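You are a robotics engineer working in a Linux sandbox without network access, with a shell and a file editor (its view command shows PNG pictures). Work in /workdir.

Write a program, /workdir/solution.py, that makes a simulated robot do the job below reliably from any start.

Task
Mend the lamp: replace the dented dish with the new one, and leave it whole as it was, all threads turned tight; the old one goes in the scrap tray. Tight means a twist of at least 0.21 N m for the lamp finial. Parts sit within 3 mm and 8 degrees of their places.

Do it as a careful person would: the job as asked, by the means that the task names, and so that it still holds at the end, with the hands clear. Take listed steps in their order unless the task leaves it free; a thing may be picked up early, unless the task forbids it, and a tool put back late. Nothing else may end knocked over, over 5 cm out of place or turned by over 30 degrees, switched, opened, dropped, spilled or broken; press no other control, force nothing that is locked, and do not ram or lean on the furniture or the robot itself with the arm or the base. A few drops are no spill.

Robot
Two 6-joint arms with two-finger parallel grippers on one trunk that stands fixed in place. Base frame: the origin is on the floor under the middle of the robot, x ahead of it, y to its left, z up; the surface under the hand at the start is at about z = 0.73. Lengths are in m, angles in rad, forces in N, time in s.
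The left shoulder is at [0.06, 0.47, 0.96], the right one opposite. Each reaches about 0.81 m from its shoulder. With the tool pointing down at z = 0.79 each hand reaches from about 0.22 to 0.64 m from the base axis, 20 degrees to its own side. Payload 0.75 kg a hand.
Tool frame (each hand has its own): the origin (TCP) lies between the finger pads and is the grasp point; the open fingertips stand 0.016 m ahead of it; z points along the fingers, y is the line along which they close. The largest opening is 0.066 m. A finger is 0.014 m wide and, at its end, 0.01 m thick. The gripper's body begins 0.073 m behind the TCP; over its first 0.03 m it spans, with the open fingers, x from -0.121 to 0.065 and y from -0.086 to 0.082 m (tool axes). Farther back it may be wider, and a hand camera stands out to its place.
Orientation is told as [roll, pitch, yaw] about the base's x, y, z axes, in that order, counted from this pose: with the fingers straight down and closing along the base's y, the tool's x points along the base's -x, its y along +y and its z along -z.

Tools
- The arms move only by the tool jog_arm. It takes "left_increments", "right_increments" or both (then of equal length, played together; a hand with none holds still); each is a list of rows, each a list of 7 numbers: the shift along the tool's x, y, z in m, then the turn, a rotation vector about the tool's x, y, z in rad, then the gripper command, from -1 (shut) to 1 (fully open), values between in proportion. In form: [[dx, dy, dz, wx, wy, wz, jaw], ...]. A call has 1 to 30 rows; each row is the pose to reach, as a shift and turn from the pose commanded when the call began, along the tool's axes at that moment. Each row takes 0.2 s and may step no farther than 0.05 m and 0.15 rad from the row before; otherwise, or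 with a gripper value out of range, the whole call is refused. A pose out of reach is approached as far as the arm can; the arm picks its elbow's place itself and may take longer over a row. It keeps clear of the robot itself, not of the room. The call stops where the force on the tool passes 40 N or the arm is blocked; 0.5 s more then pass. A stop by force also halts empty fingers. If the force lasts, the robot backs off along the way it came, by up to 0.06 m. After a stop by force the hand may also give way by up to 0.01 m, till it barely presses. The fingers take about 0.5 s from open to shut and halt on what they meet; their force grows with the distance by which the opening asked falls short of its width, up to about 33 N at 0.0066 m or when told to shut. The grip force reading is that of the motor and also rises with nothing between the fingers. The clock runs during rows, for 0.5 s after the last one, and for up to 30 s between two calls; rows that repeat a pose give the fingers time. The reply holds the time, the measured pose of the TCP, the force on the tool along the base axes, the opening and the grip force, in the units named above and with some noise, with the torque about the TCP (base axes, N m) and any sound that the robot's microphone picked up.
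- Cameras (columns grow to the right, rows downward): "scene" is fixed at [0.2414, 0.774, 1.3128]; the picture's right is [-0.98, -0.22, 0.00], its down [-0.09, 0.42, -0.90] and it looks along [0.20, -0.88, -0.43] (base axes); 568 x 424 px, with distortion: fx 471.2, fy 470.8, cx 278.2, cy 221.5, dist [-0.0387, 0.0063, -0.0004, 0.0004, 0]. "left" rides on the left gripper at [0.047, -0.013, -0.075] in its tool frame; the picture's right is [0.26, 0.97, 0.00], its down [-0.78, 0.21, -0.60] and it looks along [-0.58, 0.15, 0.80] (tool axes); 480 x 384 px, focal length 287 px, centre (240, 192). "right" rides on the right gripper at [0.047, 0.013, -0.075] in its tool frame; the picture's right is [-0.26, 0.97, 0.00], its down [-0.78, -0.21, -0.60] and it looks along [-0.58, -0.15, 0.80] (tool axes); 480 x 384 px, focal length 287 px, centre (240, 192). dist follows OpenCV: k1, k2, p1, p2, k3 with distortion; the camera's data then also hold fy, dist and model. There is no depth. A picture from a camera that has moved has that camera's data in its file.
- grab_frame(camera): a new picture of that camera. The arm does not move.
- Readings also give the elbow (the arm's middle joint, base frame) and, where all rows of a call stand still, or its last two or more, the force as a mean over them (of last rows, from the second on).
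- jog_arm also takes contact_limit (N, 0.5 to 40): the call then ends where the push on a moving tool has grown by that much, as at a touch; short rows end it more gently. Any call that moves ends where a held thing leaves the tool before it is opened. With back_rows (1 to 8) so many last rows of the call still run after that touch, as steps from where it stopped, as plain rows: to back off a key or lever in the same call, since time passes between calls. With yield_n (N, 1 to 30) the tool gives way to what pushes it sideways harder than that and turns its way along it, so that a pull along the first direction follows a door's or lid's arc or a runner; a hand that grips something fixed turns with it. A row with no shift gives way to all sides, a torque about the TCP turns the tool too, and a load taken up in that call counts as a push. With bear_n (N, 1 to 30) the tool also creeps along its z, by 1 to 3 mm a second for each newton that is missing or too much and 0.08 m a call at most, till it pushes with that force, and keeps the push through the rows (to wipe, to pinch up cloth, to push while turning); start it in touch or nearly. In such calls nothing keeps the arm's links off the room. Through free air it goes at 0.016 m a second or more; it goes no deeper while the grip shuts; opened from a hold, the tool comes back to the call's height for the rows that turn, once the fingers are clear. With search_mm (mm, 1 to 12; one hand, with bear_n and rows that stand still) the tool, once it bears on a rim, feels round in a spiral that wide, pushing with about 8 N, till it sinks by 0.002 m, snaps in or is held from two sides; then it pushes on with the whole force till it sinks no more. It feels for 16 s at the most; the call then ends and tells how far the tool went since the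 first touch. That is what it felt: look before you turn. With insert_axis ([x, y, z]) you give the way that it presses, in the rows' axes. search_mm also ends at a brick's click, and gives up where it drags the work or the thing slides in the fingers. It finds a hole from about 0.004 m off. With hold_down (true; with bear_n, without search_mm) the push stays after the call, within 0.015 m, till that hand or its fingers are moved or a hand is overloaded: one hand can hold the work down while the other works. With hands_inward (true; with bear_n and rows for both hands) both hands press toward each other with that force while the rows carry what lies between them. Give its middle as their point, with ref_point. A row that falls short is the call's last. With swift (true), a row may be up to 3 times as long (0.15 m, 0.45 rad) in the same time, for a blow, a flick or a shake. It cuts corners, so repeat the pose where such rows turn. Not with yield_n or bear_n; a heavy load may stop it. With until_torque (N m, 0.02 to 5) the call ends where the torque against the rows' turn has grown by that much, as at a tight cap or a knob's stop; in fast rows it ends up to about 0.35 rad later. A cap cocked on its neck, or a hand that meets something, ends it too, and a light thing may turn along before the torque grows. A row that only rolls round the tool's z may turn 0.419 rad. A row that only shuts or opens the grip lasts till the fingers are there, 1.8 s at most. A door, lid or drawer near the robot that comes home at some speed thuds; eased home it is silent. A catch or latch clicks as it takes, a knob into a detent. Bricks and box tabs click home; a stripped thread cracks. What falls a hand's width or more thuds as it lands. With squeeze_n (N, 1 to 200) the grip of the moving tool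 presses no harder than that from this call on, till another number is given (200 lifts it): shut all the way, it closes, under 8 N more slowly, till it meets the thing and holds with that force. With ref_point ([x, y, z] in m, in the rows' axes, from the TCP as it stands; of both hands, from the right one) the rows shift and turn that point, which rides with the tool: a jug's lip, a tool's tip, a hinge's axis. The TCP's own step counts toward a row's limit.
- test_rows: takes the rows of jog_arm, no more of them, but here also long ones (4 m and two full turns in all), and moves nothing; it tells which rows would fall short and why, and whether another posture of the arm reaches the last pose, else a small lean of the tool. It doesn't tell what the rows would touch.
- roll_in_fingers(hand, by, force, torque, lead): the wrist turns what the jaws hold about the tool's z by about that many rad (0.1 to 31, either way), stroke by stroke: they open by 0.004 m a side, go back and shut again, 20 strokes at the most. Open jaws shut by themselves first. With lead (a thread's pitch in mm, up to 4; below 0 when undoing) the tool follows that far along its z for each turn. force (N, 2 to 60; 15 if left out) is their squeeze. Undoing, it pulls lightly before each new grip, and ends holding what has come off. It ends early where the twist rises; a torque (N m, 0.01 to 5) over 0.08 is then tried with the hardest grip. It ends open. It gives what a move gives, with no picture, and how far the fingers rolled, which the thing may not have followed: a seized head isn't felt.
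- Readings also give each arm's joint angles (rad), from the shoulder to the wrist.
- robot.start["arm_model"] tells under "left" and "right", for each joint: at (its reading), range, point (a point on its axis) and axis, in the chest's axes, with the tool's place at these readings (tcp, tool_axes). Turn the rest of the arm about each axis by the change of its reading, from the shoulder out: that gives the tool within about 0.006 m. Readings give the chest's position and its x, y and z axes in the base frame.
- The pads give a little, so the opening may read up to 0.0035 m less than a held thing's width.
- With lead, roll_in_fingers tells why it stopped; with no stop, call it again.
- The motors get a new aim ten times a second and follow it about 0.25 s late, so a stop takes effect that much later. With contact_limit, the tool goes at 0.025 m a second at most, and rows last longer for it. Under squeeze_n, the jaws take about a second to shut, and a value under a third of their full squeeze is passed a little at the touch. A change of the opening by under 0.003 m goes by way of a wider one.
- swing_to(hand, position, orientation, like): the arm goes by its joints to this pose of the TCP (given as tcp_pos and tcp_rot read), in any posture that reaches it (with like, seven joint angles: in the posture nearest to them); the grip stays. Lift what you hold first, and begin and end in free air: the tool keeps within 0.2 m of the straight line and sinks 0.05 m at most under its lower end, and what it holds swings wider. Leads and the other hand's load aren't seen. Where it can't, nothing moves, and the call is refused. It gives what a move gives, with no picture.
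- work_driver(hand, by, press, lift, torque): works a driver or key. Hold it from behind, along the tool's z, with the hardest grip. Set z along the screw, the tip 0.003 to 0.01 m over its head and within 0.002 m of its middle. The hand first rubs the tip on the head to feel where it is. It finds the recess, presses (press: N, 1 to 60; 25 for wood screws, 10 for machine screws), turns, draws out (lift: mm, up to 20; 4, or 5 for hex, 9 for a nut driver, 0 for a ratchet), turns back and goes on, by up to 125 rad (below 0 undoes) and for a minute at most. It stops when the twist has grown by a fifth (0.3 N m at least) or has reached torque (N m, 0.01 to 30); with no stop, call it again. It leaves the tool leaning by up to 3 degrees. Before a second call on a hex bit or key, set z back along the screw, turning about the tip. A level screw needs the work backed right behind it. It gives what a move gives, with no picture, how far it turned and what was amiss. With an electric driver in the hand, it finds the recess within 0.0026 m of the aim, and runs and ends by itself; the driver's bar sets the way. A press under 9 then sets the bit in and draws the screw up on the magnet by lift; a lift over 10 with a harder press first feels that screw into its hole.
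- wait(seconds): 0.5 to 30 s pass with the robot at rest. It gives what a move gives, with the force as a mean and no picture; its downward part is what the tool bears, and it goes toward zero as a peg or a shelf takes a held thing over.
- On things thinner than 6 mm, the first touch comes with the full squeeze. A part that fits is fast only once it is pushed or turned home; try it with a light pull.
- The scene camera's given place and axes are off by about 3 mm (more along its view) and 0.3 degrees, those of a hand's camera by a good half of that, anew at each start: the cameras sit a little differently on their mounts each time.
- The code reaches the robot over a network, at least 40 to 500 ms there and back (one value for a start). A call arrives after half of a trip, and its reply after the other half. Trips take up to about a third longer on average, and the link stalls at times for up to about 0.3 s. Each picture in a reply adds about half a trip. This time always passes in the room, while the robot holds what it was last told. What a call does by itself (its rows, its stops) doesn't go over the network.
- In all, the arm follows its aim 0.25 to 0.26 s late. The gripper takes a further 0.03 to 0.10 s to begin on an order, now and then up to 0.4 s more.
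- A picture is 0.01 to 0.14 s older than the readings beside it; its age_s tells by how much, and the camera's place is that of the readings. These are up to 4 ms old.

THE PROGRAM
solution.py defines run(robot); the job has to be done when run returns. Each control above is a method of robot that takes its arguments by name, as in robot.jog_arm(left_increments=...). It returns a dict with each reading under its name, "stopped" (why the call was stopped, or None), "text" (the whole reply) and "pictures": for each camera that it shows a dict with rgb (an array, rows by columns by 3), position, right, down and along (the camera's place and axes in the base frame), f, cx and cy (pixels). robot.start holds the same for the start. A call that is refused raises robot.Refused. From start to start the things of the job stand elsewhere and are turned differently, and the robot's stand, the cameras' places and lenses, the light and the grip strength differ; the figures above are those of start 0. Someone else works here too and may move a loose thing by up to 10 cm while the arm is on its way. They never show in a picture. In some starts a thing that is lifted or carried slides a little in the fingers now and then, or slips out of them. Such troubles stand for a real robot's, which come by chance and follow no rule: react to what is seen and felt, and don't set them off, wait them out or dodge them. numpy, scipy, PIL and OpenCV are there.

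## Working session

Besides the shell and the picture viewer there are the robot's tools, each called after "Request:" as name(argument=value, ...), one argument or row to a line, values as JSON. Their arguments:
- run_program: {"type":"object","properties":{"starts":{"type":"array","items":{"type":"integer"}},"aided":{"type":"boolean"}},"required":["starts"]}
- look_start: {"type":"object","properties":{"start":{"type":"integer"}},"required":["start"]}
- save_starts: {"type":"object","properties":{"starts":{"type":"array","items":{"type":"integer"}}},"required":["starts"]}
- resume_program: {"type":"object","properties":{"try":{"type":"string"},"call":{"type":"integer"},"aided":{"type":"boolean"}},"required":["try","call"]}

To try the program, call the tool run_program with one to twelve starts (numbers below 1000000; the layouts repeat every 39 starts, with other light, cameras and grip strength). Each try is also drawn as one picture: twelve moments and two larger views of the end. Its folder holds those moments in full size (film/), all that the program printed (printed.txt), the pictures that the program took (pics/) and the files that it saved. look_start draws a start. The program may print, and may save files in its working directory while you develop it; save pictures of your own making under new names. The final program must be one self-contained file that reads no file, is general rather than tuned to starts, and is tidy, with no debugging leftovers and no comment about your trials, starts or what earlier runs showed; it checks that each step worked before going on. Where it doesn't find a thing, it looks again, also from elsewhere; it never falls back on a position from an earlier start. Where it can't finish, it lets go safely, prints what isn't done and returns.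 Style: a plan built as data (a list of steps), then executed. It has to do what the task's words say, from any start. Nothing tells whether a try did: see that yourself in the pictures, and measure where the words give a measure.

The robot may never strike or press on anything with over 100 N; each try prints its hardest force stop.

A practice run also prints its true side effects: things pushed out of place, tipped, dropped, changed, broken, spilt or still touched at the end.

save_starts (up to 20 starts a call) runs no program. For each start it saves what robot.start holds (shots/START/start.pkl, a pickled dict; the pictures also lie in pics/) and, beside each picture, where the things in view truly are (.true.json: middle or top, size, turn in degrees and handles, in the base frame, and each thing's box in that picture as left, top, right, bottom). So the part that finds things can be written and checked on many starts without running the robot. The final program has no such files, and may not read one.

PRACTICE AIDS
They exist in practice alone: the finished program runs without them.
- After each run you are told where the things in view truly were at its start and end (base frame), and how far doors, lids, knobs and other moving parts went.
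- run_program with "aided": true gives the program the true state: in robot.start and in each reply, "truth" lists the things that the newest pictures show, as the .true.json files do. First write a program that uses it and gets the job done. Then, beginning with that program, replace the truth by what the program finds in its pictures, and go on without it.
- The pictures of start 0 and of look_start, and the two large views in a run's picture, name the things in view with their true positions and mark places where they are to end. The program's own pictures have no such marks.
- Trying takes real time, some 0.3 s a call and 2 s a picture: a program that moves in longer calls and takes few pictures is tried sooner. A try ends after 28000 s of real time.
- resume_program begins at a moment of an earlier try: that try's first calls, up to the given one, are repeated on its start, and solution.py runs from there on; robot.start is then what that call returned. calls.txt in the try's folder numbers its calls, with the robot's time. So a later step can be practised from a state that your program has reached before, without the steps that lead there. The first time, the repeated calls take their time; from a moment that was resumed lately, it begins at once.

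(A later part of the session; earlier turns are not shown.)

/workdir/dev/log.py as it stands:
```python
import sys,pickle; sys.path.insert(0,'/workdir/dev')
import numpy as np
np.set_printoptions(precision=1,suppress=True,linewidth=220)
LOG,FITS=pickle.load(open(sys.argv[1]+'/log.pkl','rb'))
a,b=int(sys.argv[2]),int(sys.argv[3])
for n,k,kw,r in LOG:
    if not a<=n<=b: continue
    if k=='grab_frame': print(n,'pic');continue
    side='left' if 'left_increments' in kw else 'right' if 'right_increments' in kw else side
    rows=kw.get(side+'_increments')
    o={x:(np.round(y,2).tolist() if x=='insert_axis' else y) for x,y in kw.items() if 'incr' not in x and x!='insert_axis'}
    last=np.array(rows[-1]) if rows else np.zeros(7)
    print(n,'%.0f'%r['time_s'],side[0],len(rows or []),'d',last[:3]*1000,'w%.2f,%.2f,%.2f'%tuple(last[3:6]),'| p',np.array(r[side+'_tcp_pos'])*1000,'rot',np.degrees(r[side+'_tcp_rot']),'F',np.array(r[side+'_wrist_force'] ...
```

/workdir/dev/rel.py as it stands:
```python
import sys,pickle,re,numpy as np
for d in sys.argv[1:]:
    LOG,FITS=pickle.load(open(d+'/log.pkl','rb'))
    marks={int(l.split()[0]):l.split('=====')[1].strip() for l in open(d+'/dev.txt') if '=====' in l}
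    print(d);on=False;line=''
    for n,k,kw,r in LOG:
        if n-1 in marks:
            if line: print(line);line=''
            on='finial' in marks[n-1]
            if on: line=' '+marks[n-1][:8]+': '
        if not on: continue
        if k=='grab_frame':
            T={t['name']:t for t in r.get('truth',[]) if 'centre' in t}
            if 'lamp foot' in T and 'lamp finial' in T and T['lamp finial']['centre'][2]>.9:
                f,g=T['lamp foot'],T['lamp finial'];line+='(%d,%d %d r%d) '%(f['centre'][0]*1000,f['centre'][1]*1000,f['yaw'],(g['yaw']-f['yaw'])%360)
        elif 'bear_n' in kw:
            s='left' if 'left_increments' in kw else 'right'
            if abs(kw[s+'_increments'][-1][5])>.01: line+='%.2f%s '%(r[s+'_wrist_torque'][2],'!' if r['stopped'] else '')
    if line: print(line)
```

```bash
cd /workdir; grep ' X ' runs/023_start8/dev.txt | cut -c1-170 | head -70; grep ' X ' runs/023_start0/dev.txt | cut -c1-170 | head -50
```

```text
 23    61 X lean 0.12 0.03498190170849513
 31    74 X start [ 483. -105.  -90.    0.] h -26
 35    76 X step 0.04 h -20 -0.13 -0.22 -0.13 truth [ 484. -105.  -89.    5.] p [ 482.4 -104.4  962.2] Fz 10.1
 39    80 X step 0.04 h -13 -0.20 -0.15 -0.18 truth [ 484. -106.  -89.   11.] p [ 482.7 -104.8  961.9] Fz 12.0
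 43    83 X step 0.04 h -6 -0.16 -0.16 -0.14 truth [ 484. -105.  -89.   18.] p [ 483.4 -104.9  961.8] Fz 12.9
 47    86 X step 0.04 h 1 -0.11 -0.18 -0.17 truth [ 485. -105.  -89.   25.] p [ 483.6 -105.1  961.5] Fz 10.3
 51    89 X step 0.04 h 7 -0.07 -0.11 -0.08 truth [ 485. -105.  -89.   32.] p [ 483.9 -105.3  961.3] Fz 6.8
 55    92 X step 0.04 h 14 -0.09 -0.11 -0.09 truth [ 485. -105.  -88.   38.] p [ 484.3 -105.6  961. ] Fz 12.8
 59    96 X step 0.04 h 22 -0.11 -0.06 -0.05 truth [ 485. -105.  -88.   45.] p [ 484.8 -105.9  960.8] Fz 9.0
 69   111 X retighten [ 485. -105.  -88.   45.] h 37
 73   114 X step -0.04 h 31 0.03 0.08 0.04 truth [ 485. -105.  -88.   39.] p [ 485.8 -105.   958.3] Fz 11.8
 77   117 X step -0.04 h 24 0.09 0.05 0.08 truth [ 485. -105.  -88.   32.] p [ 485.5 -104.9  958.4] Fz 11.9
 81   120 X step -0.04 h 17 0.07 0.08 0.09 truth [ 485. -105.  -89.   26.] p [ 485.4 -104.5  958.3] Fz 11.4
 85   124 X step -0.04 h 11 0.09 0.10 0.10 truth [ 485. -105.  -89.   20.] p [ 485.1 -103.9  958.8] Fz 12.3
 89   127 X step -0.04 h 4 0.06 0.10 0.09 truth [ 485. -104.  -89.   13.] p [ 485.  -103.6  958.9] Fz 9.9
 93   130 X step -0.04 h -3 0.16 0.08 0.21 truth [ 485. -103.  -90.    8.] p [ 484.9 -102.7  959. ] Fz 4.8
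 97   133 X step -0.04 h -9 0.18 0.19 0.20 truth [ 485. -102.  -91.    2.] p [ 484.9 -100.8  959. ] Fz 13.4
101   137 X step -0.04 h -16 0.24 0.31 0.24 truth [ 485. -101.  -92.   -3.] p [484.7 -99.4 959.4] Fz 10.0
105   140 X step -0.04 h -22 0.32 0.31 0.38 truth [ 485. -100.  -93.   -8.] p [484.9 -98.9 959.4] Fz 9.9
109   143 X step -0.04 h -29 0.19 0.24 0.21 truth [ 485. -100.  -93.   -8.] p [485.9 -98.1 958.8] Fz 10.7
113   146 X step -0.04 h -37 0.19 0.22 0.20 truth [ 485. -100.  -93.  -15.] p [486.1 -97.8 958.8] Fz 8.6
117   150 X step -0.04 h -43 0.21 0.19 0.21 truth [485. -99. -94. -20.] p [486.3 -97.2 958.7] Fz 12.7
125   162 X loosen [485. -99. -94. -20.] h -26
129   165 X step 0.04 h -21 -0.30 -0.41 -0.35 truth [485. -99. -94. -20.] p [485.6 -97.5 960.4] Fz 10.2
133   168 X step 0.04 h -14 -0.31 -0.27 -0.25 truth [486. -99. -94. -19.] p [485.9 -97.3 959.9] Fz 3.1
137   171 X step 0.04 h -7 -0.23 -0.32 -0.29 truth [486. -99. -94. -19.] p [486.6 -97.3 959. ] Fz 3.7
141   175 X step 0.04 h -0 -0.43 -0.41 -0.34 truth [486. -99. -94. -18.] p [486.8 -96.7 958.2] Fz 12.6
145   178 X step 0.04 h 6 -0.28 -0.28 -0.35 truth [486. -99. -93. -18.] p [486.2 -97.  957.5] Fz 11.8
149   181 X step 0.04 h 14 -0.25 -0.17 -0.16 truth [486. -99. -93. -12.] p [486.2 -97.  957. ] Fz 10.5
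153   184 X step 0.04 h 22 -0.12 -0.17 -0.09 truth [486. -99. -93.  -5.] p [486.1 -97.  956.8] Fz 6.1
157   188 X step 0.04 h 29 -0.13 -0.20 -0.07 truth [486. -99. -93.   2.] p [486.1 -97.  956.6] Fz 6.5
177   231 X walk p20b6 1 foot [0. 0. 0.] lost -1.0 hand [ 1.8 -2.9 -2.9] open [-0.1 -0.6 -9.4] F [-10.5  -8.9   8.2] stretch 0.029
190   257 X walk p20b6 1 foot [0. 0. 0.] lost 0.0 hand [ 1.3 -1.2 -3. ] open [-0.1  0.  -4.5] F [-11.8  -9.1   9.5] stretch 0.030
201   280 X walk p20b6 1 foot [0. 0. 0.] lost -1.0 hand [ 1.1 -2.1 -2.1] open [ 0.4 -0.3 -5.2] F [-11.8 -10.5   7. ] stretch 0.029
214   301 X walk p20b6 -1 foot [ 1.  1. -1.] lost 2.0 hand [-1.1  4.3  1.6] open [ 0.7 -0.3 -6.7] F [-11.3  -9.1  11. ] stretch 0.025
223   320 X walk p20b6 -1 foot [ 0.  2. -1.] lost 3.0 hand [0.  5.1 1.1] open [-0.5 -0.2 -6.6] F [-12.9  -9.7  10.6] stretch 0.022
231   337 X walk p20b6 -1 foot [ 0.  1. -1.] lost 2.0 hand [-0.4  3.5  1.6] open [ 1.7 -0.4 -7.7] F [-12.2  -9.8   9.5] stretch 0.023
245   363 X walk f8 1 foot [0. 0. 0.] lost -1.0 hand [ 0.7 -2.  -2. ] open [-0.6  0.1  0.1] F [-8.9 -8.1  0.4] stretch 0.022
255   386 X walk f8 1 foot [0. 0. 0.] lost -1.0 hand [ 1.4 -2.6 -1.8] open [-0.2  0.3 -0.1] F [-11. -10.   1.] stretch 0.021
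263   407 X walk f8 1 foot [-2.  0.  1.] lost -2.0 hand [ 0.  -2.  -1.5] open [0.5 0.5 0.1] F [-11.6 -11.3  -1.4] stretch 0.021
277   433 X walk f8 -1 foot [0. 1. 0.] lost 2.0 hand [-0.9  4.   1.8] open [ 0.8 -0.6 -2.7] F [-12.9 -11.5   0.9] stretch 0.016
289   460 X walk f8 -1 foot [0. 0. 0.] lost 3.0 hand [0.3 1.9 1.4] open [ 1.   0.4 -3.8] F [-13.4 -12.3   1.4] stretch 0.016
297   480 X walk f8 -1 foot [ 0.  1. -1.] lost 2.0 hand [-1.9  4.2  1.6] open [ 1.4 -0.3  0.2] F [-12.4 -11.5  -0.6] stretch 0.018
309   502 X walk f20 1 foot [0. 0. 0.] lost 0.0 hand [ 0.9 -2.6 -1.7] open [0.1 0.  0.1] F [-11.6  -8.9  -0.3] stretch 0.022
318   522 X walk f20 1 foot [-2.  0.  3.] lost -4.0 hand [-0.2 -1.5 -2. ] open [1.4 0.9 0. ] F [-12.8 -11.2   0.3] stretch 0.020
326   541 X walk f20 1 foot [-2. -1.  2.] lost -2.0 hand [ 0.6 -1.8 -1.9] open [ 0.7 -0.2  0. ] F [-14.1 -12.   -1.6] stretch 0.022
334   555 X walk f20 -1 foot [1. 1. 0.] lost 1.0 hand [0.6 2.3 1.9] open [1.9 0.  0.1] F [-12.9 -11.9  -0.2] stretch 0.015
349   585 X walk f20 -1 foot [ 0.  0. -1.] lost 2.0 hand [0.5 2.7 1.9] open [1.7 0.1 0.1] F [-2.3 -1.1  5.5] stretch 0.016
359   607 X walk f20 -1 foot [0. 0. 0.] lost 1.0 hand [-0.4  2.3  2. ] open [ 1.8 -1.6  0. ] F [-12.5 -12.    0.7] stretch 0.019
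373   631 X walk f20b3 1 foot [0. 0. 0.] lost -1.0 hand [ 1.2 -2.3 -2.4] open [ 0.3  0.2 -4.9] F [-11.7 -10.    6.7] stretch 0.028
386   658 X walk f20b3 1 foot [0. 0. 1.] lost -2.0 hand [ 1.2 -2.  -2.6] open [ 2.3 -0.7 -3.8] F [-11.3  -9.8   5.7] stretch 0.028
395   678 X walk f20b3 1 foot [0. 0. 0.] lost -1.0 hand [ 1.5 -2.6 -2.6] open [ 1.   0.5 -5.3] F [-11.5  -9.6   6.2] stretch 0.027
406   697 X walk f20b3 -1 foot [ 0.  0. -1.] lost 2.0 hand [0.  3.8 1.2] open [ 2.4 -1.3 -5. ] F [-12.  -10.9   6.4] stretch 0.017
418   722 X walk f20b3 -1 foot [0. 1. 0.] lost 1.0 hand [0.  4.1 1.8] open [-0.1  0.1 -8.1] F [-10.5 -11.7   6.6] stretch 0.017
429   745 X walk f20b3 -1 foot [ 0.  0. -1.] lost 3.0 hand [1.3 2.2 1.2] open [ 1.6 -0.9 -6.2] F [-12.8 -11.8   6.1] stretch 0.016
437   760 X walk p8 1 foot [0. 0. 0.] lost -4.0 hand [ 0.4 -2.7  0.2] open [-0.1  0.1  0.1] F [-3.  -3.4 -4.3] stretch 0.020
451   790 X walk p8 1 foot [0. 0. 1.] lost -2.0 hand [ 0.3 -2.3 -1.6] open [0.3 0.3 0.1] F [-11.2 -10.3  -2.8] stretch 0.022
465   819 X walk p8 1 foot [-2.  1.  3.] lost -5.0 hand [-0.4 -3.3  1.6] open [1.2 0.7 3.3] F [-11.6  -8.8  -9.3] stretch 0.021
473   834 X walk p8 -1 foot [ 2. -1. -3.] lost 5.0 hand [1.7 0.1 2.2] open [ 1.2  0.1 -1.8] F [-11.8 -11.   -2.2] stretch 0.018
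486   862 X walk p8 -1 foot [0. 0. 0.] lost 5.0 hand [-0.9  2.7  0.8] open [ 1.4 -0.1  3.5] F [-11.4 -10.7  -0.6] stretch 0.017
496   885 X walk p8 -1 foot [0. 0. 0.] lost 2.0 hand [-1.8  2.8  1.5] open [ 1.2 -0.6  0.2] F [-7.2 -5.1 -0.2] stretch 0.018
 18    56 X lean 0.0 0.07885131255396516
 23    63 X start [ 403. -126.  -45.    0.] h -26
 27    66 X step 0.04 h -20 -0.19 -0.21 -0.19 truth [ 403. -126.  -45.    5.] p [ 405.8 -125.5  960.6] Fz 11.7
 31    70 X step 0.04 h -14 -0.21 -0.22 -0.15 truth [ 403. -126.  -45.   12.] p [ 406.  -125.4  960.6] Fz 10.7
 35    74 X step 0.04 h -7 -0.17 -0.14 -0.18 truth [ 403. -126.  -45.   19.] p [ 406.  -125.4  960.7] Fz 10.8
 39    78 X step 0.04 h 0 -0.11 -0.13 -0.14 truth [ 403. -125.  -45.   26.] p [ 406.2 -125.3  960.7] Fz 11.0
 43    82 X step 0.04 h 7 -0.11 -0.13 -0.15 truth [ 404. -125.  -45.   33.] p [ 406.3 -125.4  960.6] Fz 12.8
 47    85 X step 0.04 h 14 -0.13 -0.15 -0.12 truth [ 404. -125.  -45.   40.] p [ 406.4 -125.3  960.6] Fz 10.4
 51    89 X step 0.04 h 21 -0.09 -0.09 -0.04 truth [ 404. -125.  -45.   47.] p [ 406.5 -125.3  960.6] Fz 10.0
 63   109 X retighten [ 404. -125.  -45.   47.] h 38
 67   112 X step -0.04 h 31 0.09 0.11 0.07 truth [ 404. -125.  -45.   40.] p [ 406.9 -124.5  961.7] Fz 8.9
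 71   116 X step -0.04 h 24 0.10 0.07 0.08 truth [ 404. -124.  -45.   34.] p [ 407.1 -124.3  961.5] Fz 11.6
 75   120 X step -0.04 h 18 0.10 0.06 0.12 truth [ 404. -124.  -46.   28.] p [ 406.5 -123.2  961.4] Fz 7.7
 79   124 X step -0.04 h 11 0.10 0.13 0.12 truth [ 404. -123.  -46.   21.] p [ 406.7 -123.   961.3] Fz 12.4
 83   127 X step -0.04 h 4 0.16 0.14 0.14 truth [ 404. -123.  -46.   14.] p [ 406.8 -122.7  961.3] Fz 13.6
 87   131 X step -0.04 h -2 0.20 0.18 0.17 truth [ 404. -123.  -47.    9.] p [ 406.9 -122.2  961.3] Fz 8.9
 91   135 X step -0.04 h -9 0.18 0.23 0.21 truth [ 404. -122.  -47.    3.] p [ 406.9 -122.   961.2] Fz 10.4
 95   139 X step -0.04 h -15 0.27 0.26 0.32 truth [ 404. -122.  -48.   -2.] p [ 406.8 -121.8  961.2] Fz 10.4
 99   143 X step -0.04 h -22 0.31 0.39 0.28 truth [ 404. -122.  -48.   -6.] p [ 407.2 -121.4  960.9] Fz 14.3
103   146 X step -0.04 h -29 0.38 0.29 0.34 truth [ 404. -122.  -48.   -8.] p [ 407.7 -121.2  960.5] Fz 7.8
107   150 X step -0.04 h -36 0.33 0.24 0.31 truth [ 404. -122.  -48.   -8.] p [ 408.  -121.4  959.8] Fz 7.6
111   154 X step -0.04 h -43 0.21 0.30 0.23 truth [ 404. -122.  -48.   -9.] p [ 408.2 -121.6  959.3] Fz 13.6
122   172 X loosen [ 404. -122.  -49.   -9.] h -25
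126   176 X step 0.04 h -21 -0.23 -0.27 -0.27 truth [ 405. -122.  -48.   -9.] p [ 408.8 -121.7  961.5] Fz 11.9
130   179 X step 0.04 h -15 -0.37 -0.38 -0.38 truth [ 405. -122.  -48.   -6.] p [ 409.2 -121.4  961.1] Fz 12.6
134   183 X step 0.04 h -7 -0.31 -0.29 -0.25 truth [ 405. -122.  -48.    2.] p [ 409.1 -121.2  961.1] Fz 9.1
138   187 X step 0.04 h -0 -0.24 -0.25 -0.22 truth [ 405. -122.  -48.    8.] p [ 409.  -121.1  961. ] Fz 10.4
142   191 X step 0.04 h 7 -0.21 -0.23 -0.18 truth [ 405. -122.  -48.   16.] p [ 408.9 -121.   961. ] Fz 9.0
146   195 X step 0.04 h 14 -0.18 -0.17 -0.19 truth [ 405. -122.  -48.   23.] p [ 408.8 -120.9  961. ] Fz 7.9
150   199 X step 0.04 h 21 -0.15 -0.13 -0.16 truth [ 405. -122.  -48.   30.] p [ 409.  -120.8  961.1] Fz 12.7
154   202 X step 0.04 h 28 -0.07 -0.14 -0.11 truth [ 405. -122.  -48.   36.] p [ 408.8 -120.7  961.1] Fz 6.8
170   235 X walk 33b10 1 foot [0. 0. 1.] lost -1.0 hand [0.9 0.1 0. ] open [-0.9 -0.7 -0.3] F [-0.9 -1.6 17.2] stretch 0.074
178   251 X walk 33b10 1 foot [2. 0. 2.] lost -3.0 hand [ 2.8 -0.5 -0.5] open [-1.9 -1.2  0.3] F [ 1.2  1.7 15.8] stretch 0.074
191   274 X walk 33b10 -1 foot [ 0.  2. -1.] lost 1.0 hand [ 0.1  1.9 -1.6] open [-0.6 -1.2  0.7] F [-0.3  0.6 16.5] stretch 0.074
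201   294 X walk 33b10 -1 foot [ 0.  4. -4.] lost 4.0 hand [-1.4  4.2 -2.2] open [ 1.8 -1.7 -1.4] F [-1.6 -0.2  7.9] stretch 0.073
213   317 X walk 8 1 foot [0. 0. 0.] lost -5.0 hand [ 1.2 -1.1  0.5] open [-1.   0.2  0.2] F [-1.5 -3.3  0.6] stretch 0.066
222   338 X walk 8 1 foot [0. 0. 0.] lost -0.0 hand [ 0.1 -0.8  1. ] open [-0.2  0.4  0. ] F [-1.4 -0.9 -1.7] stretch 0.067
228   350 X walk 8 -1 foot [ 0.  1. -2.] lost 4.0 hand [-0.8  1.8 -0.7] open [ 0.1 -0.1  0. ] F [ 0.7  1.8 -0.1] stretch 0.067
234   365 X walk 8 -1 foot [0. 0. 0.] lost 1.0 hand [-0.3  0.1 -0.4] open [ 0.7 -0.6  0.1] F [-2.1 -2.5  0.6] stretch 0.068
242   379 X walk 20b3 1 foot [0. 1. 1.] lost -2.0 hand [ 0.7 -0.4  0.5] open [ 0.5  0.4 -0.2] F [-0.1 -0.9  2.3] stretch 0.068
252   400 X walk 20b3 1 foot [1. 0. 0.] lost -0.0 hand [ 0.2 -0.1  0.5] open [-1.1 -0.8  0.4] F [3.8 3.7 8.2] stretch 0.067
259   412 X walk 20b3 -1 foot [ 0.  2. -2.] lost 4.0 hand [-0.3  2.  -1.2] open [ 0.1 -0.1 -0.1] F [-3.4 -3.9 -0.5] stretch 0.068
268   431 X walk 20b3 -1 foot [ 1.  3. -4.] lost 6.0 hand [-0.2  3.2 -1. ] open [-0.3 -2.7 -0.3] F [1.  2.4 1.1] stretch 0.065
277   449 X walk 5 1 foot [0. 0. 0.] lost -3.0 hand [ 0.1 -0.7  0.8] open [-0.2  0.3  0.1] F [-1.1 -2.3 -3.5] stretch 0.061
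283   463 X walk 5 1 foot [0. 0. 0.] lost -2.0 hand [ 0.1 -1.   0.3] open [0.  0.5 0. ] F [3.6 3.5 2.1] stretch 0.061
289   476 X walk 5 -1 foot [0. 0. 0.] lost 1.0 hand [-0.3  0.  -0.6] open [ 0.3  0.7 -0.1] F [-0.5 -0.6 -0.4] stretch 0.061
297   494 X walk 5 -1 foot [0. 0. 0.] lost 3.0 hand [-0.5  0.1 -0.3] open [0.5 0.4 0. ] F [2.1 2.1 0.8] stretch 0.062
305   509 X walk 20 1 foot [0. 0. 0.] lost -0.0 hand [ 1.1 -0.7  0.8] open [-0.1  0.3  0.1] F [ 0.5 -0.1  0.2] stretch 0.060
318   535 X walk 20 1 foot [2. 0. 2.] lost -3.0 hand [ 1.  -1.   1.1] open [-0.3  0.4  0.1] F [ 0.9 -1.1  0.2] stretch 0.060
326   550 X walk 20 -1 foot [ 0.  1. -4.] lost 5.0 hand [-0.7  1.8 -0.9] open [-0.6 -1.6  0.2] F [ 3.1  2.4 -0.8] stretch 0.060
```

```bash
cd /workdir; python dev/rel.py runs/022_start{3,5,8,12,22} runs/021_start0 | cut -c1-900; cat dev/leans.py; python dev/leans.py
```

```text
runs/022_start3
 unscrew : (359,-101 -91 r0) (359,-101 -91 r0) (359,-101 -91 r0) -0.07 (362,-102 -89 r65) (361,-102 -87 r14) (359,-102 -86 r323) (359,-102 -86 r274) (359,-102 -86 r224) (359,-102 -86 r175) (359,-102 -86 r125) (359,-102 -86 r76) 
 screw on: (360,-101 -85 r78) 0.05 (361,-102 -85 r125) 0.02 (361,-101 -86 r171) 0.03 (361,-101 -86 r216) -0.02 (361,-100 -87 r262) 0.03 (362,-100 -87 r307) 0.03 (362,-100 -87 r352) -0.19! 
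 tighten : (362,-99 -88 r50) (362,-99 -88 r50) (362,-99 -88 r50) 0.30 0.28 0.39 
runs/022_start5
 unscrew : (332,-145 -130 r0) (332,-145 -130 r0) (332,-145 -130 r0) -0.04 (335,-145 -127 r65) (335,-145 -127 r15) (335,-145 -127 r324) (335,-145 -127 r275) (335,-145 -127 r226) (335,-145 -127 r176) (335,-145 -127 r127) (335,-145 -127 r78) 
 screw on: (335,-145 -127 r69) 0.00 (335,-144 -126 r116) -0.02 (335,-141 -130 r166) 0.01 (335,-140 -131 r213) -0.01 (336,-136 -135 r262) 0.02 (336,-136 -136 r309) 0.00 (336,-136 -136 r353) -0.27! 
 tighten : (336,-134 -138 r59) (336,-134 -138 r59) (336,-134 -138 r59) 0.30 0.26 0.38 
runs/022_start8
 unscrew : (483,-105 -90 r0) (483,-105 -90 r0) (483,-105 -90 r0) (483,-105 -90 r0) -0.05 (484,-106 -89 r67) (483,-105 -87 r156) (483,-105 -87 r247) (483,-105 -87 r337) (483,-105 -87 r68) (482,-105 -86 r158) (481,-105 -86 r248) (482,-105 -86 r339) (479,-105 -83 r67) (479,-105 -83 r157) (479,-105 -83 r248) (476,-104 -80 r335) (475,-104 -78 r64) (473,-104 -76 r153) (470,-103 -74 r241) (470,-103 -74 r332) (470,-103 -73 r61) (470,-103 -73 r151) (470,-103 -73 r241) (470,-103 -73 r331) (470,-103 -73 r61) (468,-103 -71 r149) (468,-103 -71 r239) (468,-103 -71 r328) (468,-103 -71 r59) 
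 screw on: (468,-103 -71 r179) 0.01 (469,-103 -71 r217) 0.05 (471,-97 -79 r270) 0.05 (472,-90 -86 r323) 0.03 (474,-83 -95 r17) 0.02 (474,-73 -106 r74) 0.05 (475,-64 -118 r129) 0.10 (479,-59 -142 r198) -0.12! 
 tighten : (478,-58 -143 r188) (478,-58 -143 r188) (478,-58 -143 r188) 0.20 0.18 0.27 0.18 0.29 0.26 0.36 (477,-52 -150 r167) 0.35 0.43 0.37 0.22 0.24 0.42 0.56 (464,-37 -153 r150) 
 tighten : (463,-34 -150 r149) (463,-34 -150 r149) (463,-34 -150 r149) 0.41 0.35 0.31 0.30 0.39 0.26 0.31 (463,-31 -154 r139) 0.30 0.22 0.24 0.24 0.19 0.32 0.43 (445,-13 -151 r135) 
 tighten : (442,-13 -148 r135) (442,-13 -148 r135) (442,-13 -148 r135) 0.30 0.20 0.34 0.32 0.31 0.33 0.30 (440,-5 -157 r128) 0.29 0.40 0.29 0.27 0.35 0.64 0.69 (433,1 -164 r122) 0.32 0.25 0.03 0.01! 
 tighten : (448,17 -150 r122) (448,17 -150 r122) (448,17 -150 r122) (448,17 -150 r122) 0.35 0.44 0.42 0.20 0.40 0.39 0.37 (446,20 -154 r109) 0.14 0.31 0.30 0.17 0.23 0.38 0.38 (441,36 -171 r103) 
 tighten : (441,36 -170 r103) (441,36 -170 r103) (441,36 -170 r103) 0.20 0.39 0.34 0.32 
runs/022_start12
 unscrew : (452,-110 -138 r0) (452,-110 -138 r0) (452,-110 -138 r0) -0.08 (453,-110 -137 r67) (453,-110 -136 r17) (453,-110 -136 r327) (453,-110 -136 r277) (453,-110 -136 r228) (453,-110 -136 r178) (453,-110 -136 r129) (453,-110 -136 r79) 
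 screw on: (454,-109 -136 r77) 0.00 (454,-109 -136 r124) 0.02 (454,-109 -136 r170) 0.01 (454,-109 -136 r215) 0.03 (454,-109 -136 r260) 0.07 (454,-109 -136 r306) 0.01 (454,-109 -136 r351) -0.25! 
 tighten : (454,-109 -137 r66) (454,-109 -137 r66) (454,-109 -137 r66) 0.39 0.37 0.28 
runs/022_start22
 unscrew : (514,-106 -146 r0) (514,-106 -146 r0) (514,-106 -146 r0) (514,-106 -146 r0) -0.03 (514,-106 -146 r68) (514,-107 -146 r158) (514,-107 -146 r248) (512,-106 -144 r336) (508,-105 -139 r61) (508,-105 -139 r151) (507,-104 -137 r239) (506,-104 -137 r330) (505,-104 -136 r59) (503,-103 -133 r146) (500,-103 -130 r233) (498,-102 -128 r322) (498,-102 -127 r51) (498,-102 -127 r141) (498,-102 -127 r231) (498,-102 -127 r321) (498,-102 -127 r51) (496,-101 -126 r140) (496,-101 -126 r231) (496,-101 -126 r321) (496,-102 -126 r51) (493,-102 -122 r137) (493,-102 -122 r227) (491,-102 -120 r315) (491,-102 -120 r45) 
 unscrew : (491,-102 -120 r45) (491,-102 -120 r45) (491,-102 -120 r45) (491,-102 -120 r45) (491,-102 -120 r135) (491,-102 -120 r138) 
 screw on: (491,-101 -120 r142) 0.07 (493,-102 -120 r52) 0.07 (493,-102 -120 r321) 0.04 (493,-102 -120 r231) 0.08 (493,-102 -120 r141) 0.12 (493,-102 -120 r51) 0.12 (493,-102 -120 r320) 0.08 (493,-102 -120 r234) 0.08 (494,-101 -120 r143) 0.12 (494,-101 -120 r52) 0.08 (494,-101 -120 r322) 0.04 (494,-101 -120 r232) 0.03 (494,-101 -120 r141) 0.09 (494,-101 -120 r52) 0.10 (494,-101 -120 r322) 0.07 (494,-101 -120 r232) 0.10 (494,-101 -120 r142) 0.05 (494,-101 -120 r51) 0.07 (494,-101 -120 r321) 0.04 (494,-101 -120 r231) 0.05 (495,-101 -120 r140) 0.03 (495,-101 -121 r52) 0.05 (495,-101 -121 r322) 0.07 (495,-101 -121 r232) -0.19! 
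 tighten : (495,-101 -121 r148) (495,-101 -121 r148) (495,-101 -121 r148) 0.20 0.23 0.31 0.38 0.24 0.32 0.32 
import sys; sys.path.insert(0,'/workdir/dev')
from mock import *
for n in range(39):
    r=Fake(n);job=Job(r);T=truth(n)
    try: job.at={'lamp':upright([*T['lamp foot']['centre'][:2],.745])}
    except KeyError: print(n,'no truth');continue
    arm=job.nearest(job.at['lamp'].p);way=job.finial_grip(arm)
    st=arm.solve(grip_pose('finial',job.at['lamp']+(ROD_TIP+.006)*UP,0,0))[1]
    g=lambda k:np.round(T[k]['centre'][:2],2) if k in T else None
    print(n,arm.side[0],'lamp',g('lamp foot'),'stretch %.3f lean %.2f'%(st,way[0]),'tray',g('scrap tray'),'dish',g('dish'),'board',g('red work board'))
0 r lamp [ 0.4  -0.13] stretch 0.075 lean 0.00 tray [0.51 0.16] dish [ 0.57 -0.16] board [ 0.5  -0.12]
1 l lamp [0.41 0.04] stretch 0.010 lean 0.12 tray [0.42 0.26] dish [ 0.38 -0.28] board [ 0.4  -0.01]
2 l lamp [0.31 0.11] stretch 0.118 lean 0.00 tray [0.36 0.31] dish [ 0.4 -0.2] board [0.34 0.04]
3 r lamp [ 0.36 -0.1 ] stretch 0.085 lean 0.00 tray [0.42 0.25] dish [ 0.4  -0.34] board [ 0.4  -0.03]
4 r lamp [ 0.33 -0.05] stretch 0.062 lean 0.00 tray [0.46 0.27] dish [ 0.33 -0.29] board [ 0.44 -0.  ]
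5 r lamp [ 0.33 -0.14] stretch 0.131 lean 0.00 tray [0.41 0.08] dish [ 0.43 -0.34] board [ 0.4  -0.19]
6 r lamp [ 0.38 -0.04] stretch 0.034 lean 0.00 tray [0.46 0.26] dish [ 0.37 -0.32] board [ 0.45 -0.02]
7 r lamp [ 0.41 -0.04] stretch 0.012 lean 0.00 tray [0.42 0.2 ] dish [ 0.43 -0.22] board [ 0.4  -0.07]
8 r lamp [ 0.48 -0.1 ] stretch 0.008 lean 0.12 tray [0.42 0.25] dish [ 0.37 -0.29] board [ 0.4  -0.03]
9 r lamp [ 0.34 -0.15] stretch 0.130 lean 0.00 tray [0.47 0.15] dish [ 0.5  -0.24] board [ 0.45 -0.13]
10 r lamp [ 0.4  -0.09] stretch 0.052 lean 0.00 tray [0.46 0.24] dish [ 0.36 -0.27] board [ 0.44 -0.03]
11 l lamp [0.44 0.04] stretch -0.006 lean 0.12 tray [0.47 0.23] dish [ 0.46 -0.27] board [ 0.45 -0.04]
12 r lamp [ 0.45 -0.11] stretch 0.032 lean 0.00 tray [0.47 0.1 ] dish [ 0.48 -0.33] board [ 0.45 -0.18]
13 r lamp [ 0.4  -0.05] stretch 0.029 lean 0.00 tray [0.37 0.15] dish [ 0.37 -0.24] board [ 0.35 -0.13]
14 r lamp [ 0.35 -0.18] stretch 0.145 lean 0.00 tray [0.46 0.17] dish [ 0.52 -0.21] board [ 0.45 -0.11]
15 r lamp [ 0.34 -0.05] stretch 0.056 lean 0.00 tray [0.47 0.21] dish [ 0.46 -0.35] board [ 0.45 -0.06]
16 r lamp [0.41 0.01] stretch -0.024 lean 0.28 tray [0.42 0.21] dish [ 0.32 -0.14] board [ 0.4  -0.07]
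17 l lamp [0.48 0.1 ] stretch 0.005 lean 0.12 tray [0.46 0.31] dish [ 0.48 -0.07] board [0.44 0.03]
18 r lamp [0.37 0.  ] stretch -0.001 lean 0.12 tray [0.47 0.25] dish [ 0.36 -0.3 ] board [ 0.45 -0.03]
19 r lamp [ 0.38 -0.02] stretch 0.015 lean 0.00 tray [0.37 0.2 ] dish [ 0.33 -0.31] board [ 0.35 -0.07]
20 r lamp [ 0.42 -0.11] stretch 0.058 lean 0.00 tray [0.37 0.2 ] dish [ 0.37 -0.32] board [ 0.35 -0.07]
21 r lamp [ 0.39 -0.14] stretch 0.089 lean 0.00 tray [0.41 0.2 ] dish [ 0.35 -0.34] board [ 0.4  -0.07]
22 r lamp [ 0.51 -0.11] stretch -0.014 lean 0.20 tray [0.46 0.23] dish [ 0.34 -0.24] board [ 0.44 -0.04]
23 r lamp [ 0.34 -0.07] stretch 0.073 lean 0.00 tray [0.37 0.15] dish [ 0.33 -0.23] board [ 0.35 -0.13]
24 l lamp [0.31 0.06] stretch 0.079 lean 0.00 tray [0.36 0.31] dish [ 0.34 -0.12] board [0.35 0.03]
25 r lamp [0.34 0.  ] stretch 0.016 lean 0.00 tray [0.46 0.25] dish [ 0.38 -0.26] board [ 0.44 -0.02]
26 r lamp [ 0.35 -0.01] stretch 0.025 lean 0.00 tray [0.46 0.25] dish [ 0.43 -0.3 ] board [ 0.45 -0.02]
27 r lamp [ 0.38 -0.12] stretch 0.088 lean 0.00 tray [0.42 0.2 ] dish [ 0.31 -0.34] board [ 0.4  -0.08]
28 r lamp [ 0.48 -0.06] stretch -0.012 lean 0.20 tray [0.47 0.17] dish [ 0.33 -0.31] board [ 0.45 -0.11]
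29 l lamp [0.39 0.05] stretch 0.028 lean 0.00 tray [0.47 0.24] dish [ 0.46 -0.29] board [ 0.45 -0.04]
30 l lamp [0.38 0.04] stretch 0.029 lean 0.00 tray [0.47 0.25] dish [ 0.38 -0.29] board [ 0.46 -0.03]
31 l lamp [0.44 0.04] stretch -0.010 lean 0.16 tray [0.47 0.23] dish [ 0.42 -0.14] board [ 0.46 -0.04]
32 r lamp [ 0.35 -0.19] stretch 0.151 lean 0.00 tray None dish [ 0.46 -0.37] board None
33 r lamp [ 0.37 -0.18] stretch 0.127 lean 0.00 tray [0.47 0.1 ] dish [ 0.36 -0.37] board [ 0.45 -0.18]
34 l lamp [0.3  0.02] stretch 0.051 lean 0.00 tray [0.36 0.26] dish [ 0.36 -0.22] board [ 0.35 -0.02]
35 r lamp [ 0.47 -0.15] stretch 0.038 lean 0.00 tray [0.46 0.19] dish [ 0.34 -0.33] board [ 0.45 -0.09]
36 r lamp [ 0.38 -0.  ] stretch 0.001 lean 0.12 tray [0.47 0.2 ] dish [ 0.47 -0.25] board [ 0.45 -0.08]
37 r lamp [ 0.3  -0.16] stretch 0.160 lean 0.00 tray None dish [ 0.45 -0.37] board None
38 r lamp [ 0.45 -0.06] stretch -0.002 lean 0.12 tray [0.46 0.13] dish [ 0.34 -0.32] board [ 0.45 -0.14]Traceback (most recent call last):
  File "/workdir/dev/rel.py", line 4, in <module>
    marks={int(l.split()[0]):l.split('=====')[1].strip() for l in open(d+'/dev.txt') if '=====' in l}
                                                                  ~~~~^^^^^^^^^^^^^^
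FileNotFoundError: [Errno 2] No such file or directory: 'runs/021_start0/dev.txt'
```

```bash
cd /workdir; grep -n 'PRINT\|STOP\|=====' runs/022_start22/dev.txt | head -30; n=$(grep PRINT runs/022_start22/dev.txt | head -1 | awk '{print $1}'); python dev/log.py runs/022_start22 $((n-6)) $((n+8)); grep 'PRINT\|STOP\|=====' runs/022_start35/dev.txt runs/022_start2/dev.txt | cut -c1-200; ls runs/022_start8
```

```text
1:  0     0 ===== find the lamp, the new dish and the tray
24: 10    35 ===== unscrew the finial
83:247   598 STOP stopped in row 4 (right hand): the held thing left the tool; the commanded pose is now the measured one
84:247   598 PRINT Could not unscrew the finial: the finial slipped out of the fingers
85:247   598 ===== unscrew the finial
103:289   684 ===== take off the collar
114:307   724 ===== take off the short stem
125:325   763 ===== lay the dented dish in the tray
142:358   844 ===== put on the new dish
162:390   922 ===== put on the short stem
176:412   974 ===== put on the collar
190:432  1017 ===== screw on the finial
248:672  1603 STOP stopped in row 21 (right hand): the torque grew by the amount asked; the commanded pose is now the measured on
249:675  1608 ===== tighten the finial
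256:703  1652 ===== take the hands away
257:704  1658 PRINT The lamp is mended.
241 586 r 1 d [0. 0. 0.] w0.00,0.00,0.00 | p [ 489.7 -100.6  970.5] rot [ -3.3 -13.4  -6.3] F [3.5 4.6 3.2] Tz 0.00 w 28.0 {'squeeze_n': 20} 
242 590 r 20 d [-0.9 -3.5  6.5] w-0.33,0.01,-1.55 | p [ 490.1 -105.   970. ] rot [-1.6 -8.7 84. ] F [-11.4  -7.5  -3.7] Tz -0.07 w 28.0  
243 592 r 1 d [0. 0. 0.] w0.00,0.00,0.00 | p [ 490.6 -105.1  969.8] rot [-1.4 -8.7 83.9] F [-11.5  -8.5  -2.8] Tz -0.03 w 28.4 {'squeeze_n': 10} 
244 594 r 7 d [ -3.9   0.1 -26.5] w0.01,-0.01,0.00 | p [ 491.8 -106.7  994. ] rot [-1.5 -8.7 83.7] F [ 0.8 -1.   1.8] Tz 0.04 w 17.1  
245 pic
246 596 r 1 d [0. 0. 0.] w0.00,0.00,0.00 | p [ 491.9 -106.7  994.2] rot [-1.5 -8.7 83.6] F [-3.  -3.1  2.5] Tz -0.04 w 16.3 {'squeeze_n': 20} 
247 598 r 21 d [213.  -40.5  90.9] w0.19,0.02,1.02 | p [ 493.1 -104.9 1034.9] rot [ -4.8 -12.3  84.4] F [0.7 0.9 3.1] Tz 0.08 w 0.0  stopped in row 4 (right hand): the held thing left
248 600 l 1 d [0. 0. 0.] w0.00,0.00,0.00 | p [ 265.7  418.9 1119.8] rot [-0.8 -3.2  0.4] F [-0.3 -0.2 -0.1] Tz -0.02 w 66.1  
249 600 l 1 d [0. 0. 0.] w0.00,0.00,0.00 | p [ 265.7  418.9 1119.8] rot [-0.8 -3.2  0.4] F [ 0.6 -0.7 -0.1] Tz -0.01 w 66.1  
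250 602 r 1 d [0. 0. 0.] w0.00,0.00,0.00 | p [ 492.8 -104.2 1030.2] rot [ -4.1 -11.9  84.3] F [-11.8  -9.4  -5.3] Tz -0.03 w 26.0  
251 604 r 9 d [  4.2  -2.  -74.1] w0.06,-0.06,-0.01 | p [ 489.1 -121.  1093.6] rot [ -7.4 -14.9  85.5] F [ 0.1  0.1 -2.5] Tz 0.00 w 26.0  
252 605 r 1 d [0. 0. 0.] w0.00,0.00,0.00 | p [ 489.3 -121.3 1093.9] rot [ -7.4 -14.9  85.5] F [-2.4 -1.5 -4.8] Tz -0.09 w 66.1  
253 608 r 11 d [ 6.8 15.  46.3] w0.07,0.14,0.62 | p [ 480.2 -115.6 1048.8] rot [ -3.4 -10.1  48.7] F [3.2 3.3 2.1] Tz -0.03 w 66.1  
254 pic
255 613 r 6 d [-6.8  1.9  5.8] w0.03,0.02,0.13 | p [ 483.9 -109.2 1045. ] rot [-3.8 -9.2 41.1] F [-0.2 -1.5 -0.3] Tz -0.01 w 66.1  
runs/022_start35/dev.txt:  0     0 ===== find the lamp, the new dish and the tray
runs/022_start35/dev.txt: 10    35 ===== unscrew the finial
runs/022_start35/dev.txt:106   249 ===== take off the collar
runs/022_start35/dev.txt:128   298 ===== take off the short stem
runs/022_start35/dev.txt:152   354 ===== lay the dented dish in the tray
runs/022_start35/dev.txt:174   406 PRINT Could not lay the dented dish in the tray: there is no way to put the dented dish down
runs/022_start35/dev.txt:174   406 ===== lay the dented dish in the tray
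runs/022_start35/dev.txt:200   464 PRINT Could not lay the dented dish in the tray: there is no way to put the dented dish down
runs/022_start35/dev.txt:200   464 ===== lay the dented dish in the tray
runs/022_start35/dev.txt:224   515 PRINT Could not lay the dented dish in the tray: there is no way to put the dented dish down
runs/022_start35/dev.txt:224   515 ===== lay the dented dish in the tray
runs/022_start35/dev.txt:248   565 PRINT Could not lay the dented dish in the tray: there is no way to put the dented dish down
runs/022_start35/dev.txt:248   565 ===== lay the dented dish in the tray
runs/022_start35/dev.txt:270   612 PRINT Could not lay the dented dish in the tray: there is no way to put the dented dish down
runs/022_start35/dev.txt:270   612 ===== let go
runs/022_start35/dev.txt:273   618 STOP stopped in row 13 (right hand): the held thing left the tool; the commanded pose is now the measured one
runs/022_start35/dev.txt:273   618 PRINT Could not let go: the dented dish slipped out of the fingers
runs/022_start35/dev.txt:273   618 PRINT Not done: lay the dented dish in the tray; put on the new dish; put on the short stem; put on the collar; screw on the finial; tighten the finial; take the han
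runs/022_start2/dev.txt:  0     0 ===== find the lamp, the new dish and the tray
runs/022_start2/dev.txt: 10    34 ===== unscrew the finial
runs/022_start2/dev.txt: 84   194 ===== take off the collar
runs/022_start2/dev.txt: 99   225 ===== take off the short stem
runs/022_start2/dev.txt:117   264 ===== lay the dented dish in the tray
runs/022_start2/dev.txt:143   318 ===== put on the new dish
runs/022_start2/dev.txt:169   391 PRINT Could not put on the new dish: the lamp could not be made out
runs/022_start2/dev.txt:169   391 ===== put on the new dish
runs/022_start2/dev.txt:198   463 PRINT Could not put on the new dish: the lamp could not be made out
runs/022_start2/dev.txt:198   463 ===== put on the new dish
runs/022_start2/dev.txt:227   534 PRINT Could not put on the new dish: the lamp could not be made out
runs/022_start2/dev.txt:227   534 ===== put on the new dish
runs/022_start2/dev.txt:256   606 PRINT Could not put on the new dish: the lamp could not be made out
runs/022_start2/dev.txt:256   606 ===== put on the new dish
runs/022_start2/dev.txt:285   677 PRINT Could not put on the new dish: the lamp could not be made out
runs/022_start2/dev.txt:285   677 ===== let go
runs/022_start2/dev.txt:290   685 PRINT Not done: put on the new dish; put on the short stem; put on the collar; screw on the finial; tighten the finial; take the hands away
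bare.png
calls.txt
dev.txt
film
film.png
fits
log.pkl
pics
printed.txt
solution.py
state
```

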